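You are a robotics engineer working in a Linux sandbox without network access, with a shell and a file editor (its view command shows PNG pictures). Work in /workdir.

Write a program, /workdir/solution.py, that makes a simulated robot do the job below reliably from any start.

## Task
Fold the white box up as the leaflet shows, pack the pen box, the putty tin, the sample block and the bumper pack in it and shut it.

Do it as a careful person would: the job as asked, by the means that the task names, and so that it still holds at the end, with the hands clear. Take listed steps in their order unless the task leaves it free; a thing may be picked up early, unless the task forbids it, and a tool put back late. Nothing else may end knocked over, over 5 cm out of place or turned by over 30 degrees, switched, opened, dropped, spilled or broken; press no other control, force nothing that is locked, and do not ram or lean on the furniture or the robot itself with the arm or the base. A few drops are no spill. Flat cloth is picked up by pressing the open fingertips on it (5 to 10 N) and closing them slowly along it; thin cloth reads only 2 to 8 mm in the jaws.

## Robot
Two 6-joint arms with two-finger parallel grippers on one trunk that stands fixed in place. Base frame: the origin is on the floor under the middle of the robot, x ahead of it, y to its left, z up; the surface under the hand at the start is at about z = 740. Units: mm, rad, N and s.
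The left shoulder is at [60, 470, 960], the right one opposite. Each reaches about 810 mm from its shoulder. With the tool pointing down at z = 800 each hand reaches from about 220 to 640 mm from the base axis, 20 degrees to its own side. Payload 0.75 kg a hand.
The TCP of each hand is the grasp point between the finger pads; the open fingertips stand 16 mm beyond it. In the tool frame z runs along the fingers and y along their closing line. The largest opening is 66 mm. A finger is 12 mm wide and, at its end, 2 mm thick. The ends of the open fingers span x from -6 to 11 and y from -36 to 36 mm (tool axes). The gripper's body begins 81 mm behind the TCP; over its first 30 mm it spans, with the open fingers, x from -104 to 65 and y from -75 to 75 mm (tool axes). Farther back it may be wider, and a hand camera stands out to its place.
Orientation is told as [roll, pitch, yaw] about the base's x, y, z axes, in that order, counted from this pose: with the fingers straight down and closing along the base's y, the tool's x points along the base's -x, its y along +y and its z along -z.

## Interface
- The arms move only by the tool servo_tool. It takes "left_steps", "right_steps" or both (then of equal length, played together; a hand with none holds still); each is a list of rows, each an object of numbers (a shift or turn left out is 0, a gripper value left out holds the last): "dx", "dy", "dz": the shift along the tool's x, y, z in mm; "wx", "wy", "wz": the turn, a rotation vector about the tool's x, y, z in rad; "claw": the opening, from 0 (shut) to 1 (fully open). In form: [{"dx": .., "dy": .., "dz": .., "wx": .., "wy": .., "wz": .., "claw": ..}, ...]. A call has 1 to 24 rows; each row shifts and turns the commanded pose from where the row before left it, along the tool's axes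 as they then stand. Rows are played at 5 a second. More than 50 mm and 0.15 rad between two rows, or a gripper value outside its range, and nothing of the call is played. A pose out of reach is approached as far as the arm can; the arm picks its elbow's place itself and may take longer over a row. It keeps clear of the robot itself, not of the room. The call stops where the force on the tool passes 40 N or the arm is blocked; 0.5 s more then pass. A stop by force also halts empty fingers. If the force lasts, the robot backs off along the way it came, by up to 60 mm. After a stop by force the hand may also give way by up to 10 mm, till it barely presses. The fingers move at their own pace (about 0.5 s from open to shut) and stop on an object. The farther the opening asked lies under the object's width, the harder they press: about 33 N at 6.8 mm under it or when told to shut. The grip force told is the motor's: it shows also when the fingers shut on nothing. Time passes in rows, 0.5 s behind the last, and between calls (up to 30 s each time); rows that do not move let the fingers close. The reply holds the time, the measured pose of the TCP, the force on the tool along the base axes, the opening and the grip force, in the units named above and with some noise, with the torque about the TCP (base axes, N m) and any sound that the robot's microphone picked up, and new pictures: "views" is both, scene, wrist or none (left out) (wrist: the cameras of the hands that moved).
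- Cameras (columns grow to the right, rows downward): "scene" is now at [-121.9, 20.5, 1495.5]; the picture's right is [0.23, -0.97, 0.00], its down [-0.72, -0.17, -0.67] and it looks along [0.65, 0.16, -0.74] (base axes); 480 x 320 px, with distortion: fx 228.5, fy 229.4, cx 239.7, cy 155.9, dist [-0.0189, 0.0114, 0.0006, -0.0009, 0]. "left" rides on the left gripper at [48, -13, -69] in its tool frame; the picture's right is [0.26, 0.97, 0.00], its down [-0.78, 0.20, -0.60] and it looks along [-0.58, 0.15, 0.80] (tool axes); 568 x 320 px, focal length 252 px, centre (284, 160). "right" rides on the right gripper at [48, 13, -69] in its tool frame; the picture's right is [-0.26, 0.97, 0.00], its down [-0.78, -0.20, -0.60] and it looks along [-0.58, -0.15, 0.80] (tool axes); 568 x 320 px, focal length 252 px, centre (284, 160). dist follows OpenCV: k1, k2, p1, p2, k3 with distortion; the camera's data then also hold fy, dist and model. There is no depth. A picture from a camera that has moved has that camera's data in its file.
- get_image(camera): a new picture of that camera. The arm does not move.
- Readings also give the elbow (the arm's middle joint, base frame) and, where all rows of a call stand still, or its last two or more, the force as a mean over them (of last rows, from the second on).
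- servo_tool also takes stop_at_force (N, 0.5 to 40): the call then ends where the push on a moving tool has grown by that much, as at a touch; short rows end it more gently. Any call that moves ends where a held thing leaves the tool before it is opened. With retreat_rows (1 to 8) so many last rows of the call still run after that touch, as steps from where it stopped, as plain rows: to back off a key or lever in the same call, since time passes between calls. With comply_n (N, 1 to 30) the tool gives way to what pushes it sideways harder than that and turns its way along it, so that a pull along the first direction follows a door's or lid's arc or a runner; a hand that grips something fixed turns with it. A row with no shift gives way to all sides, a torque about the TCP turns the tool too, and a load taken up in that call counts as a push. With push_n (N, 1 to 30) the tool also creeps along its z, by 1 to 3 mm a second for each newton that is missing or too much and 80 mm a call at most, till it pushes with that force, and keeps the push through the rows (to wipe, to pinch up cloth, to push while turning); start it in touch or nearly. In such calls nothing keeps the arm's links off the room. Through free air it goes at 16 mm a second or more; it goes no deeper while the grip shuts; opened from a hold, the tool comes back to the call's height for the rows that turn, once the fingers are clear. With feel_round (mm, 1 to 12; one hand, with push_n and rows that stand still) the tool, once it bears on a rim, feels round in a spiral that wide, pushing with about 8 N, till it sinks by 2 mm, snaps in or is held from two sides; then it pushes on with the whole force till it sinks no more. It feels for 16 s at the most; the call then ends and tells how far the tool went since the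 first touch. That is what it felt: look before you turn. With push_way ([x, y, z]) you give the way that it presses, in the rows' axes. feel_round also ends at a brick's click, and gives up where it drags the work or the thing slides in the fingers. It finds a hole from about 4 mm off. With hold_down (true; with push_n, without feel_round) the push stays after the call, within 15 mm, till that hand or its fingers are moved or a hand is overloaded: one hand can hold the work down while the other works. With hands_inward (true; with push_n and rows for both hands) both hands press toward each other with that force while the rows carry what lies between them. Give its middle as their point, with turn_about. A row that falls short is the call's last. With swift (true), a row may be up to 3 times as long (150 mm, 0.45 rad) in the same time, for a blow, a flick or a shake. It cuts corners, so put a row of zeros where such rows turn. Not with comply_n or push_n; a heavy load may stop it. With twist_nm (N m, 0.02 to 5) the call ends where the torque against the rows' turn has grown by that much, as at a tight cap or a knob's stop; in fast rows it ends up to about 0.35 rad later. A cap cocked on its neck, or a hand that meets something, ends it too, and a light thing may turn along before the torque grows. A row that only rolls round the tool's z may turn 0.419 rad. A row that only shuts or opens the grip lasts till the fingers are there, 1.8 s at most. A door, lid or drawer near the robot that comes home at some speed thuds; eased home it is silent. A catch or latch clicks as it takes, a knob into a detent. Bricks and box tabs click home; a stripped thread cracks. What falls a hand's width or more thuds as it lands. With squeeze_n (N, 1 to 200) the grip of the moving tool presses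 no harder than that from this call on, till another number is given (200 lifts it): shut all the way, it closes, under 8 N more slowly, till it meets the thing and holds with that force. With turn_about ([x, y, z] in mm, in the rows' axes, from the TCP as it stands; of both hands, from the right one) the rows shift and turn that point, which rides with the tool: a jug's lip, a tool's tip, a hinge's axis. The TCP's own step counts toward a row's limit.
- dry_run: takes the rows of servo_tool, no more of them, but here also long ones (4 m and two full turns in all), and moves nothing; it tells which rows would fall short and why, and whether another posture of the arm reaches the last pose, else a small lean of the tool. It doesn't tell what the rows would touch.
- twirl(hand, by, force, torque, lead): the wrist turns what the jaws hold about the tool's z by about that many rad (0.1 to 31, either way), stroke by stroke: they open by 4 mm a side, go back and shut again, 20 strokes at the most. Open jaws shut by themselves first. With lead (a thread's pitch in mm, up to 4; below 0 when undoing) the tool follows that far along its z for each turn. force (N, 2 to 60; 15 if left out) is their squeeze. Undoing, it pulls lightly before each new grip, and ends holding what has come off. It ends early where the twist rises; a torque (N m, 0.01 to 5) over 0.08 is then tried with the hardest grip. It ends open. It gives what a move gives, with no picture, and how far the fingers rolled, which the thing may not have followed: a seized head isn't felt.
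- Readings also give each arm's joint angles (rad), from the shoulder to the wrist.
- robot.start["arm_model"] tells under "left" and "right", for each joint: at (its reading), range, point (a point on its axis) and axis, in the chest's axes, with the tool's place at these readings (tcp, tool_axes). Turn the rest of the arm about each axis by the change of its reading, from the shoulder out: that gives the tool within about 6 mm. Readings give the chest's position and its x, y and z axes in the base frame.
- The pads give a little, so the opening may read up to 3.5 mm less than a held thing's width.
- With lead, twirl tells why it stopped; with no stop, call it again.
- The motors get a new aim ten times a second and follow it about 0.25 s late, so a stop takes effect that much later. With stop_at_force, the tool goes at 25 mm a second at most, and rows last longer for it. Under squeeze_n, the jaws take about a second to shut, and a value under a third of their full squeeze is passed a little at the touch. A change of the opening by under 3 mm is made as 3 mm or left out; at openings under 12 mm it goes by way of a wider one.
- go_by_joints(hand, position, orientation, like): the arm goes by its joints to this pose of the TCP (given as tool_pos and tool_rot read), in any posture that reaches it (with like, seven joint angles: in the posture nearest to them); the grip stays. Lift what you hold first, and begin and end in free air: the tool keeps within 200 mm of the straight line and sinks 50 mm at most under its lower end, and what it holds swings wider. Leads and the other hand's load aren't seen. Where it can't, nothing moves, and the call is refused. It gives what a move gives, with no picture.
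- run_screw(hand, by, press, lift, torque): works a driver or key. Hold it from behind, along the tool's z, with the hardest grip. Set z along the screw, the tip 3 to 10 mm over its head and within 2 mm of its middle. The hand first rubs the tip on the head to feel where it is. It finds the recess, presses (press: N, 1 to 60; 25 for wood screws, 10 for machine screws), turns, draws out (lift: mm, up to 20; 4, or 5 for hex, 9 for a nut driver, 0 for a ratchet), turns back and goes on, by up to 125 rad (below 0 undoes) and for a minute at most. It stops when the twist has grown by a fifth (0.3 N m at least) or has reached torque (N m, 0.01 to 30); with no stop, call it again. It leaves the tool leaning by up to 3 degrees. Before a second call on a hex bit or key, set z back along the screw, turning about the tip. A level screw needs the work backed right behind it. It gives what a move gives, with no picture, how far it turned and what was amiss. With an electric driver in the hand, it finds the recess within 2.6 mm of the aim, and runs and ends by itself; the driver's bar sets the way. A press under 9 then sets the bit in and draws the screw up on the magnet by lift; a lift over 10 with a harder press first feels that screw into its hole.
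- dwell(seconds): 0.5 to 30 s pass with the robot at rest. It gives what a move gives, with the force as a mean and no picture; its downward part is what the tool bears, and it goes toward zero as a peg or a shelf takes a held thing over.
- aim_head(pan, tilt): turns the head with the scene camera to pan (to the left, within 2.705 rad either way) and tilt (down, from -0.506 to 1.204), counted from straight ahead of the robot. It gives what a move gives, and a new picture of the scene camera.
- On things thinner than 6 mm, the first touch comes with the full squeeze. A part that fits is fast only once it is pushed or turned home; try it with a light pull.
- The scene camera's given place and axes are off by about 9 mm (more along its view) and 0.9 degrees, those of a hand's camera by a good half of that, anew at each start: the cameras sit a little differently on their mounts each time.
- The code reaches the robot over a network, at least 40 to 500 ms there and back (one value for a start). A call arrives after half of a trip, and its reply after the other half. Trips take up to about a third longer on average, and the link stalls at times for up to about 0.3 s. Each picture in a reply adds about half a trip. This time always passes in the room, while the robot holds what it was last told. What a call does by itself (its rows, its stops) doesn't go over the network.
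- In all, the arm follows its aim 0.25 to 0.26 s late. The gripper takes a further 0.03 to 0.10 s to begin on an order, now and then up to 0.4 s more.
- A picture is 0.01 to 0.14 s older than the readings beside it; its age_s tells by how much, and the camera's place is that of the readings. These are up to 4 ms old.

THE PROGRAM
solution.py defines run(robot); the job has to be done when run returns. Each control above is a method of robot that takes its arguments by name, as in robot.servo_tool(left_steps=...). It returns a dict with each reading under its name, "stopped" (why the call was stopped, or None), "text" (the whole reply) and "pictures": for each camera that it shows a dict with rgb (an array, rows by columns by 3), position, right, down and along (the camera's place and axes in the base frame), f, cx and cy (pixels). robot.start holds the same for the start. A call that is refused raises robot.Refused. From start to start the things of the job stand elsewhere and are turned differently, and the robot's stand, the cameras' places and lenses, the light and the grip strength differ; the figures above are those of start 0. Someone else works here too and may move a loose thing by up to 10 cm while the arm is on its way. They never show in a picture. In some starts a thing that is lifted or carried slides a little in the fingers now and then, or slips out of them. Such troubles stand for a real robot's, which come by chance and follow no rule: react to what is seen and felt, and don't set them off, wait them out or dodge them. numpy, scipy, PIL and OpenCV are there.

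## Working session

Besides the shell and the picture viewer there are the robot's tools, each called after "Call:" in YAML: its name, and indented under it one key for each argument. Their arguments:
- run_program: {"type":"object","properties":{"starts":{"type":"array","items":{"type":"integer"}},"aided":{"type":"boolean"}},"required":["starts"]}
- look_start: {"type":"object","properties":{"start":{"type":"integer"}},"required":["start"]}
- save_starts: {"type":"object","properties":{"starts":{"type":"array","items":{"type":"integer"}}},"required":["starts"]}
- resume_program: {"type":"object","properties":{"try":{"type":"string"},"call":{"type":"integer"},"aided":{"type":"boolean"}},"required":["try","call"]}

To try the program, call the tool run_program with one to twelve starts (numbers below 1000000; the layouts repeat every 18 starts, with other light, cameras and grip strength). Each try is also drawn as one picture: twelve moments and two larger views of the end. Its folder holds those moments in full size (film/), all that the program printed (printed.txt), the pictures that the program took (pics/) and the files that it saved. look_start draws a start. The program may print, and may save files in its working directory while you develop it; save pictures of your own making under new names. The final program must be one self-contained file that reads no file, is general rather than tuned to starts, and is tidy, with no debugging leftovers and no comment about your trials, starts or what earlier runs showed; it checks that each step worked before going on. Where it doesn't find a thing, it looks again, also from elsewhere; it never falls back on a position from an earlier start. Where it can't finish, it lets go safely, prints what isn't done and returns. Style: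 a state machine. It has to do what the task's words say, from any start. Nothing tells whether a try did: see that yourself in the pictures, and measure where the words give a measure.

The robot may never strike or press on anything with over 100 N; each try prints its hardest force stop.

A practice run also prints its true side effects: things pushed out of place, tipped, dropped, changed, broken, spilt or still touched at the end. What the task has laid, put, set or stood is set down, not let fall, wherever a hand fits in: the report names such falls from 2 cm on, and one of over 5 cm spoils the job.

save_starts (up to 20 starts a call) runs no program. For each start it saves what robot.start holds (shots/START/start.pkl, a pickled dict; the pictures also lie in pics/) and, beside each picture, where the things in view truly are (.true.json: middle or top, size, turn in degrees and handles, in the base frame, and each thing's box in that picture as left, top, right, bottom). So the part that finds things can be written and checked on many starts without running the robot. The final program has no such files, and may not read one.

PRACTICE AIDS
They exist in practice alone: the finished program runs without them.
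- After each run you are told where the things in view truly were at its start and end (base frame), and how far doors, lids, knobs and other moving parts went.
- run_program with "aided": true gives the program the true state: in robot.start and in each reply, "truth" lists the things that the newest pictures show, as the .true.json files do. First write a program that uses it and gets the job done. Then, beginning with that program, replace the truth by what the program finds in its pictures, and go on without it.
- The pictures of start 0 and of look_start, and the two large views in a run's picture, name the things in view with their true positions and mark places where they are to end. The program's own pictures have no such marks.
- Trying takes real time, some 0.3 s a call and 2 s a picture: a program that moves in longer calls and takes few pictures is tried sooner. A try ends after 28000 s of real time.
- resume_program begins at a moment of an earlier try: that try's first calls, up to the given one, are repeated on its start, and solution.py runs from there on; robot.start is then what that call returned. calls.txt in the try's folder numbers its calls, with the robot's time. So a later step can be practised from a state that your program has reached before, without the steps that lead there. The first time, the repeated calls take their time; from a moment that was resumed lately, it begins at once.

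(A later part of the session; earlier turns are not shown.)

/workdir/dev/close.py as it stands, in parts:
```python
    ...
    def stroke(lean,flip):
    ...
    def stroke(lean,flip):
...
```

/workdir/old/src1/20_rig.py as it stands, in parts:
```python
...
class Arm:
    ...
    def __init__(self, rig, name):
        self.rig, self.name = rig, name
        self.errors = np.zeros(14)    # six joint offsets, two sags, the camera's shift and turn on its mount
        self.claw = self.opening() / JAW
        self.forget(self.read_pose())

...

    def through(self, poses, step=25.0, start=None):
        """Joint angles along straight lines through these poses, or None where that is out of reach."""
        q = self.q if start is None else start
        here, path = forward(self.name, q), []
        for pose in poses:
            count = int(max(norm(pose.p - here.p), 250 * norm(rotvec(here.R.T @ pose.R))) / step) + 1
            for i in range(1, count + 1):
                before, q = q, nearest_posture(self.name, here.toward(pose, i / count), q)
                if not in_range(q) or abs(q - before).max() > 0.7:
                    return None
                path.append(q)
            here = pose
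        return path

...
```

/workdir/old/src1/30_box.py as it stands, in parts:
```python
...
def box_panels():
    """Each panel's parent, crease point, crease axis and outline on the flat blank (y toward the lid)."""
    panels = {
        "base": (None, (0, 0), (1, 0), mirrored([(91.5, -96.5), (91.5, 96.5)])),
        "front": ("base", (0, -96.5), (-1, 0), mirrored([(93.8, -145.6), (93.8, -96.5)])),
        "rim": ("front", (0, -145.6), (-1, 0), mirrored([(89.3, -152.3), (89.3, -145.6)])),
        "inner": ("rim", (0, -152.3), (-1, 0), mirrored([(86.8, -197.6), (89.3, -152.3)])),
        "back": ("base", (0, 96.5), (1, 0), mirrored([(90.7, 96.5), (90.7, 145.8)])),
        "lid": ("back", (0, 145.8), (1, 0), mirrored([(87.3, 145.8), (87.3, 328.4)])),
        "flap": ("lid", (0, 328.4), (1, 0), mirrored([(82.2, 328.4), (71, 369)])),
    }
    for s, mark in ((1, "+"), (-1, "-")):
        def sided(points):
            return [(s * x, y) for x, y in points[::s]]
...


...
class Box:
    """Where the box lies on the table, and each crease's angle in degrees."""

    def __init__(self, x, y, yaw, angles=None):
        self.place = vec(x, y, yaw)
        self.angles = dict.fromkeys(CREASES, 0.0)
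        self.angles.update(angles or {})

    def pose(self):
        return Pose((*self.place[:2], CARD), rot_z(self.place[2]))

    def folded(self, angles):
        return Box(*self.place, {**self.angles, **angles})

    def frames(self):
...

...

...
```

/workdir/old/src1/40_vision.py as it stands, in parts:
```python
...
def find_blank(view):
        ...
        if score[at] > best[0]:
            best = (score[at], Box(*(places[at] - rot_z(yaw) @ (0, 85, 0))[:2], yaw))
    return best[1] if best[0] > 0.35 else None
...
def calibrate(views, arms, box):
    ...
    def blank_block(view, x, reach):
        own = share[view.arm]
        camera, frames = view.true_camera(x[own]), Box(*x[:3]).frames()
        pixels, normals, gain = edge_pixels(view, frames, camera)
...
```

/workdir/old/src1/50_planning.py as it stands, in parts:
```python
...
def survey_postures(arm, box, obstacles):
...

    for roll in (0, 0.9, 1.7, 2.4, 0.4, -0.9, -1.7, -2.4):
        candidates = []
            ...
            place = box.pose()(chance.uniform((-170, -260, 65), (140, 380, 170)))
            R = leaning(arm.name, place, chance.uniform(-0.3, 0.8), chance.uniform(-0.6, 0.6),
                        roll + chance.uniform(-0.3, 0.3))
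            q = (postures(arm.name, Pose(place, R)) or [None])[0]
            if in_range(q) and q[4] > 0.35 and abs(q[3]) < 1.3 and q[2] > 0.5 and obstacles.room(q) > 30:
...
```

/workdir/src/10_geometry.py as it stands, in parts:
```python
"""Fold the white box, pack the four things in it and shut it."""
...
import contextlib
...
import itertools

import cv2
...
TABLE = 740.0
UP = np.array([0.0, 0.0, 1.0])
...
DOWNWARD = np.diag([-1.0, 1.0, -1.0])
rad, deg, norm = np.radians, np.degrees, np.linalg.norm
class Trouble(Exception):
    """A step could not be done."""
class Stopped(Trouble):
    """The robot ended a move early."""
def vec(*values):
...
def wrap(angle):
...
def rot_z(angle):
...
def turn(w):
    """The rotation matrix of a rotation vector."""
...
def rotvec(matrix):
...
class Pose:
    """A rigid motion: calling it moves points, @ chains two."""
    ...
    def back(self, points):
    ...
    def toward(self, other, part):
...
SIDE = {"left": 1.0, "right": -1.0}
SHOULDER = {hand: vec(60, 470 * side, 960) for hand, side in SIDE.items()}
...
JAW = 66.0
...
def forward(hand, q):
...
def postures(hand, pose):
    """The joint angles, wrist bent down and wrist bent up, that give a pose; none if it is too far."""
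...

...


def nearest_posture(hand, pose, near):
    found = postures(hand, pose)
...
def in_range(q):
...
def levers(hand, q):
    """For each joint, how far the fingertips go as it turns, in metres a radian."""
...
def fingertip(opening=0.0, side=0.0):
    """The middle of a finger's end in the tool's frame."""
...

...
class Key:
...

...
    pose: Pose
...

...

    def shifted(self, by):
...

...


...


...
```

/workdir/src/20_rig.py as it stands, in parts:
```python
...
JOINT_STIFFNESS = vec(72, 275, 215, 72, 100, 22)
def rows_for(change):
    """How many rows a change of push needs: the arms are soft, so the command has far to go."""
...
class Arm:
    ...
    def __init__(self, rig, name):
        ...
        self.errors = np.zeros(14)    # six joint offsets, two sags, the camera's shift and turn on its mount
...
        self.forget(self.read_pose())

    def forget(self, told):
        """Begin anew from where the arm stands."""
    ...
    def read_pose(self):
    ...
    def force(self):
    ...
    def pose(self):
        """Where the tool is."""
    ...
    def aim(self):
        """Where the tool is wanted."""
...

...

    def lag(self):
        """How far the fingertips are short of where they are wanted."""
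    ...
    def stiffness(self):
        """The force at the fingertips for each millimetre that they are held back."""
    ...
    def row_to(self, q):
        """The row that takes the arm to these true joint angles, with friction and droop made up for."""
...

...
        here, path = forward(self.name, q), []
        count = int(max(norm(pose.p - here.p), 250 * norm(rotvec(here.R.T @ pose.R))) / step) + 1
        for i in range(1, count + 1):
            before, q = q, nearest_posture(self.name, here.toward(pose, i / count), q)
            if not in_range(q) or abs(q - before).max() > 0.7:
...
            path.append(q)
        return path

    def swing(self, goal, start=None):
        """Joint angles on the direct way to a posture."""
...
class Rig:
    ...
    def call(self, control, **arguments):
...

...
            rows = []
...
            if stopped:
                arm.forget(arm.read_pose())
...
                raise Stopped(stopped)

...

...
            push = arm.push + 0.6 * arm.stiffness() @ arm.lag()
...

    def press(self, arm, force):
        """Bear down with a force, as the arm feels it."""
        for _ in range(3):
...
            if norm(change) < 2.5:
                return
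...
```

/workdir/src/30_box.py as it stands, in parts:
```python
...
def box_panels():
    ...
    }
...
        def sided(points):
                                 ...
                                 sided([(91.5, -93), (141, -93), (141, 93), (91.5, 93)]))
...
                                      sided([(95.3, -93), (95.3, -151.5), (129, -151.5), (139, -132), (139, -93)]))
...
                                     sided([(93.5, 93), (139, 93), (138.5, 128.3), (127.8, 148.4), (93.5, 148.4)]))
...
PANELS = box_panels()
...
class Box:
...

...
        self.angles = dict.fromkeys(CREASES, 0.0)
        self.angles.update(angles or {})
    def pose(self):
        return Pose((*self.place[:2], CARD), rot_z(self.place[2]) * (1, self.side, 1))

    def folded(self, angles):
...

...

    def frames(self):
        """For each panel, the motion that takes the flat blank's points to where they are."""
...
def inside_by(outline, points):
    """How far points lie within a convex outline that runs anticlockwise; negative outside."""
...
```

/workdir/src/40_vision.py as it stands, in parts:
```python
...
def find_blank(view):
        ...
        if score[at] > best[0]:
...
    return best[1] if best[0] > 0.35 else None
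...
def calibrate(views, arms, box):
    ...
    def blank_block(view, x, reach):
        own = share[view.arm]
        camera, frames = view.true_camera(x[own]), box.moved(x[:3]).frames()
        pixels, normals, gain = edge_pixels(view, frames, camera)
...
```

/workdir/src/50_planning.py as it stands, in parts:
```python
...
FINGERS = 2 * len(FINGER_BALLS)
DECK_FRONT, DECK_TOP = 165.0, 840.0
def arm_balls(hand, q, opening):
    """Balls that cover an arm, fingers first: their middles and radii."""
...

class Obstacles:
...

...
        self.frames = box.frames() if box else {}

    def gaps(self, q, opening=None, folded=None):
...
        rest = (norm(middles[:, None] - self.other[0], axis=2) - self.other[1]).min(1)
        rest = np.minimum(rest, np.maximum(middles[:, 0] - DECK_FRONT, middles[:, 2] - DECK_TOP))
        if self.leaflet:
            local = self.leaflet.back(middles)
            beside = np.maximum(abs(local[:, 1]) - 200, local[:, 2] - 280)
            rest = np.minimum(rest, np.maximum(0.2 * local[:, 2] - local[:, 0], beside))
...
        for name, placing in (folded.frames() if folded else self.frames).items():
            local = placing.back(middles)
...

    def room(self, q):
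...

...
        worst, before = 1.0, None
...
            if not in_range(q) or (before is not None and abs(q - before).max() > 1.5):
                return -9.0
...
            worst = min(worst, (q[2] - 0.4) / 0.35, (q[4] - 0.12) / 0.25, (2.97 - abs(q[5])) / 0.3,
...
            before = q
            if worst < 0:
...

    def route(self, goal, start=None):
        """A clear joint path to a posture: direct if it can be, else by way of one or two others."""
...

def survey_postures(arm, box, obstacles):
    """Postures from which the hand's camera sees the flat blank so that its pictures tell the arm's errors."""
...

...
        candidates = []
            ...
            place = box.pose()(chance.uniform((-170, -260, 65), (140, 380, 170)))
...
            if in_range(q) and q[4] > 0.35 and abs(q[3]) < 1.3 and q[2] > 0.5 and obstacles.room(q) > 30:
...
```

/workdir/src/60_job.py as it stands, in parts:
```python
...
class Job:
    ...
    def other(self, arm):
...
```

View /workdir/pics/a.png

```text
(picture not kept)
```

```bash
cd /workdir; mkdir -p old; cp -r src old/src1; cp -r dev old/dev1
python3 - <<'E'
import re
p='/workdir/src/10_geometry.py';s=open(p).read()
s=s.replace('import contextlib\nimport itertools\n','import collections\nimport contextlib\nimport dataclasses\nimport itertools\n')
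s=s[:s.index('def tip_at(')]+'''@dataclasses.dataclass
class Key:
    """A moment of a stroke: the tool's pose, the jaws' opening, the fingertips' push and the box as it is then.

    What is None stays as it was."""
    pose: Pose
    opening: float = None
    push: np.ndarray = None
    box: object = None

    def but(self, **changes):
        return dataclasses.replace(self, **changes)

    def shifted(self, by):
        return self.but(pose=self.pose.shifted(by))

    def drawn(self, by):
        """Drawn back along the fingers."""
        return self.shifted(-by * self.pose.R[:, 2])


def tip_at(point, R, tip=fingertip(), opening=None, **more):
    """The key that puts a point of the hand at a place. Mirrored axes give the mirrored stroke."""
    return Key(Pose(point - R @ tip, R * (1, np.sign(np.linalg.det(R)), 1)), opening, **more)


def leaning(hand, point, out, sideways=0.0, roll=0.0, swing=0.0):
    """Tool axes at a point, from angles in degrees: fingers down, leaning away from the shoulder and sideways."""
    away, s = point - SHOULDER[hand], SIDE[hand]
    return (rot_z(np.arctan2(away[1], away[0]) - s * rad(swing)) @ turn(rad(vec(s * sideways, -out, 0)))
            @ DOWNWARD @ rot_z(s * rad(roll)))
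'''
s=s.replace("UP = np.array([0.0, 0.0, 1.0])\n","UP = np.array([0.0, 0.0, 1.0])\nSLACK = np.zeros(3)\n")
open(p,'w').write(s)

p='/workdir/src/20_rig.py';s=open(p).read()
a=s.index('    def through(');b=s.index('    def swing(')
s=s[:a]+'''    def line_to(self, pose, step, q):
        """Joint angles along a straight line from a posture to a pose."""
        here, path = forward(self.name, q), []
        count = int(max(norm(pose.p - here.p), 250 * norm(rotvec(here.R.T @ pose.R))) / step) + 1
        for i in range(1, count + 1):
            before, q = q, nearest_posture(self.name, here.toward(pose, i / count), q)
            if not in_range(q) or abs(q - before).max() > 0.7:
                raise Trouble(f"the {self.name} hand can't reach")
            path.append(q)
        return path

'''+s[b:]
s=s.replace('''    def lag(self):''','''    def key(self, **changes):
        return Key(self.aim(), **changes)

    def lag(self):''')
s=s.replace("self.claw = self.opening() / JAW\n","self.jaws = self.opening()    # the opening that was asked\n")
s=s[:s.index('    def play(')]+'''    def play(self, arm, track, **how):
        """Play rows, each with its joint angles, its push and its opening."""
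        for first in range(0, len(track), 24):
            rows = []
            for q, arm.push, opening in track[first:first + 24]:
                rows.append(arm.row_to(q))
                if opening is not None and opening != arm.jaws:
                    arm.jaws, rows[-1]["claw"] = opening, float(np.clip(opening / JAW, 0, 1))
            stopped = self.call("servo_tool", **{arm.name + "_steps": rows}, **how)["stopped"]
            if stopped:
                arm.forget(arm.read_pose())
                arm.jaws = arm.opening()
                raise Stopped(stopped)

    def follow(self, arm, *keys, step=8.0, **how):
        """Move through keys in one go; the push and the opening change evenly from each to the next."""
        track = [(arm.q, arm.push, arm.jaws)]
        for key in keys:
            q, push, opening = track[-1]
            more_push = SLACK if key.push is None else key.push - push
            more_opening = 0.0 if key.opening is None else key.opening - opening
            leg = arm.line_to(key.pose, step, q)
            leg += [leg[-1]] * (rows_for(more_push) - len(leg))
            stages = max(1, abs(more_opening) // 4)    # the jaws can't make smaller steps
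            for i, q in enumerate(leg, 1):
                part = i / len(leg)
                track.append((q, push + part * more_push, opening + more_opening * np.ceil(part * stages) / stages))
        self.play(arm, track[1:], **how)

    def work(self, arm, *keys, most):
        """Go from key to key against a load, pushing the harder the more the last step fell short."""
        for key in keys:
            push = arm.push + 0.6 * arm.stiffness() @ arm.lag()
            self.follow(arm, key.but(push=push * min(1, most / (norm(push) + 1e-9))), step=12)

    def press(self, arm, force):
        """Bear down with a force, as the arm feels it."""
        for _ in range(3):
            change = np.clip(arm.force()[2] - force, -6, 10) * UP
            if norm(change) < 2.5:
                return
            arm.push = arm.push + change
            arm.drive = arm.drive + levers(arm.name, arm.q) @ change / JOINT_STIFFNESS
            self.follow(arm, arm.key())

    def grip(self, arm, opening, squeeze=200):
        """Move only the jaws."""
        self.play(arm, [(arm.q, arm.push, opening)] * 4, squeeze_n=squeeze)

    def wait(self, seconds):
        self.call("dwell", seconds=seconds)
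'''
open(p,'w').write(s)

p='/workdir/src/30_box.py';s=open(p).read()
s=s.replace('((1, "+"), (-1, "-"))','((1, "far "), (-1, "near "))').replace('for s, mark in','for s, which in')
for n in ('side','front ear','back ear','wing'): s=s.replace(f'"{n}" + mark',f'which + "{n}"')
s=s.replace('''    """Where the box lies on the table, and each crease's angle in degrees."""

    def __init__(self, x, y, yaw, angles=None):
        self.place = vec(x, y, yaw)
''','''    """Where the box lies, whether its lid is to the left (side 1) or right (-1), and its creases' angles in degrees."""

    def __init__(self, place, side, angles=None):
        self.place, self.side = np.array(place, float), side
''').replace('rot_z(self.place[2]))','rot_z(self.place[2]) * (1, self.side, 1))').replace('''        return Box(*self.place, {**self.angles, **angles})
''','''        return Box(self.place, self.side, {**self.angles, **angles})

    def moved(self, place):
        return Box(place, self.side, self.angles)
''')
open(p,'w').write(s)

p='/workdir/src/40_vision.py';s=open(p).read()
s=s.replace('''            best = (score[at], Box(*(places[at] - rot_z(yaw) @ (0, 85, 0))[:2], yaw))''','''            x, y, _ = places[at] - rot_z(yaw) @ (0, 85, 0)
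            best = (score[at], Box((x, y, yaw), 1) if np.cos(yaw) > 0 else Box((x, y, wrap(yaw + np.pi)), -1))''')
s=s.replace('Box(*x[:3])','box.moved(x[:3])')
open(p,'w').write(s)

p='/workdir/src/50_planning.py';s=open(p).read()
a=s.index('def leaning(');b=s.index('def survey_postures(')
s=s[:a]+s[b:]
s=s.replace('''R = leaning(arm.name, place, chance.uniform(-0.3, 0.8), chance.uniform(-0.6, 0.6),
                        roll + chance.uniform(-0.3, 0.3))''','''R = leaning(arm.name, place, *chance.uniform((-17, -34, roll - 17), (46, 34, roll + 17)))''').replace('for roll in (0, 0.9, 1.7, 2.4, 0.4, -0.9, -1.7, -2.4):','for roll in (0, 52, 97, 137, 23, -52, -97, -137):')
a=s.index('class Obstacles:');b=s.index('    def route(')
s=s[:a]+'''class Obstacles:
    """What an arm must keep off: table, deck, leaflet, the other arm, the box and the things."""

    def __init__(self, arm, other, box, leaflet, things):
        self.arm, self.leaflet, self.things = arm, leaflet, things
        self.other = arm_balls(other.name, other.q, other.jaws)
        self.frames = box.frames() if box else {}

    def gaps(self, q, opening=None, folded=None):
        """Each ball's distance from the table, from the box and the things, and from all the rest."""
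        middles, radii = arm_balls(self.arm.name, q, self.arm.jaws if opening is None else opening)
        rest = (norm(middles[:, None] - self.other[0], axis=2) - self.other[1]).min(1)
        rest = np.minimum(rest, np.maximum(middles[:, 0] - DECK_FRONT, middles[:, 2] - DECK_TOP))
        if self.leaflet:
            local = self.leaflet.back(middles)
            beside = np.maximum(abs(local[:, 1]) - 200, local[:, 2] - 280)
            rest = np.minimum(rest, np.maximum(0.2 * local[:, 2] - local[:, 0], beside))
        work = np.full(len(radii), 1e3)
        for name, placing in (folded.frames() if folded else self.frames).items():
            local = placing.back(middles)
            work = np.minimum(work, np.hypot(local[:, 2], np.minimum(inside_by(PANELS[name][3], local), 0)))
        for thing in self.things:
            work = np.minimum(work, thing.distance(middles))
        return middles[:, 2] - TABLE - radii, work - radii, rest - radii

    def room(self, q):
        table, work, rest = self.gaps(q, JAW)
        return min(table.min() - 20, work.min(), rest.min())

    def ease(self, keys):
        """How well the arm can pass through these keys: 1 with room to spare, under 0 not at all."""
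        worst, before = 1.0, None
        for key in keys:
            q = posture(self.arm.name, key.pose)
            if not in_range(q) or (before is not None and abs(q - before).max() > 1.5):
                return -9.0
            table, work, rest = self.gaps(q, key.opening, key.box)
            worst = min(worst, (q[2] - 0.4) / 0.35, (q[4] - 0.12) / 0.25, (2.97 - abs(q[5])) / 0.3,
                        table[FINGERS:].min() / 20, (work[FINGERS:].min() + 3) / 15, rest.min() / 25)
            before = q
            if worst < 0:
                break
        return worst

'''+s[b:]
s=s.replace("q = (postures(arm.name, Pose(place, R)) or [None])[0]","q = posture(arm.name, Pose(place, R))")
open(p,'w').write(s)
p='/workdir/src/10_geometry.py';s=open(p).read()
s=s.replace('''def nearest_posture(''','''def posture(hand, pose):
    return (postures(hand, pose) or [None])[0]


def nearest_posture(''')
open(p,'w').write(s)
E
sed -n 20,36p src/30_box.py; python3 - <<'E'
import json,glob
j=json.load(open(glob.glob('/workdir/shots/3/pics/*scene*.true.json')[0]))
j=j if isinstance(j,list) else j['things']
for t in j:
    if not t['name'].startswith('white box ') or 'inside' in t['name']: print(t)
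E
```

```text
        "lid": ("back", (0, 145.8), (1, 0), mirrored([(87.3, 145.8), (87.3, 328.4)])),
        "flap": ("lid", (0, 328.4), (1, 0), mirrored([(82.2, 328.4), (71, 369)])),
    }
    for s, which in ((1, "far "), (-1, "near ")):
        def sided(points):
            return [(s * x, y) for x, y in points[::s]]
        panels[which + "side"] = ("base", (s * 91.5, 0), (0, -s),
                                 sided([(91.5, -93), (141, -93), (141, 93), (91.5, 93)]))
        panels[which + "front ear"] = (which + "side", (s * 117, -93), (-1, 0),
                                      sided([(95.3, -93), (95.3, -151.5), (129, -151.5), (139, -132), (139, -93)]))
        panels[which + "back ear"] = (which + "side", (s * 117, 93), (1, 0),
                                     sided([(93.5, 93), (139, 93), (138.5, 128.3), (127.8, 148.4), (93.5, 148.4)]))
        panels[which + "wing"] = ("lid", (s * 87.5, 237), (0, -s),
                                 sided([(87.5, 150.8), (97, 154), (107, 163), (117, 177), (126.6, 196.4),
                                        (126.5, 305.7), (87.5, 321)]))
    return {name: (parent, vec(*pivot, 0), vec(*axis, 0), np.array([(x, y, 0.0) for x, y in outline]))
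            for name, (parent, pivot, axis, outline) in panels.items()}
{'name': 'white box', 'centre': [463.0, -21.0, 741.0], 'size': [183.0, 193.0, 3.0], 'yaw': 3.0, 'tilt': 0, 'foot_top_z': [740.0, 743.0], 'box': [229, 162, 272, 194]}
{'name': 'pen box', 'centre': [423.0, 545.0, 750.0], 'size': [115.0, 20.0, 20.0], 'yaw': 126.0, 'tilt': 0, 'foot_top_z': [740.0, 760.0], 'box': [116, 173, 143, 190]}
{'name': 'white box inside', 'top': [463.0, -20.0, 743.0], 'size': [156.0, 156.0], 'yaw': 3.0}
{'name': 'putty tin', 'centre': [298.0, 387.0, 750.0], 'size': [50.0, 50.0, 20.0], 'yaw': 30.0, 'tilt': 0, 'foot_top_z': [740.0, 760.0], 'box': [147, 199, 161, 211]}
{'name': 'sample block', 'centre': [692.0, -318.0, 749.0], 'size': [75.0, 45.0, 19.0], 'yaw': 151.0, 'tilt': 0, 'foot_top_z': [740.0, 759.0], 'box': [301, 140, 307, 150]}
{'name': 'bumper pack', 'centre': [443.0, -331.0, 750.0], 'size': [60.0, 40.0, 20.0], 'yaw': -142.0, 'tilt': 0, 'foot_top_z': [740.0, 760.0], 'box': [306, 172, 323, 187]}
```

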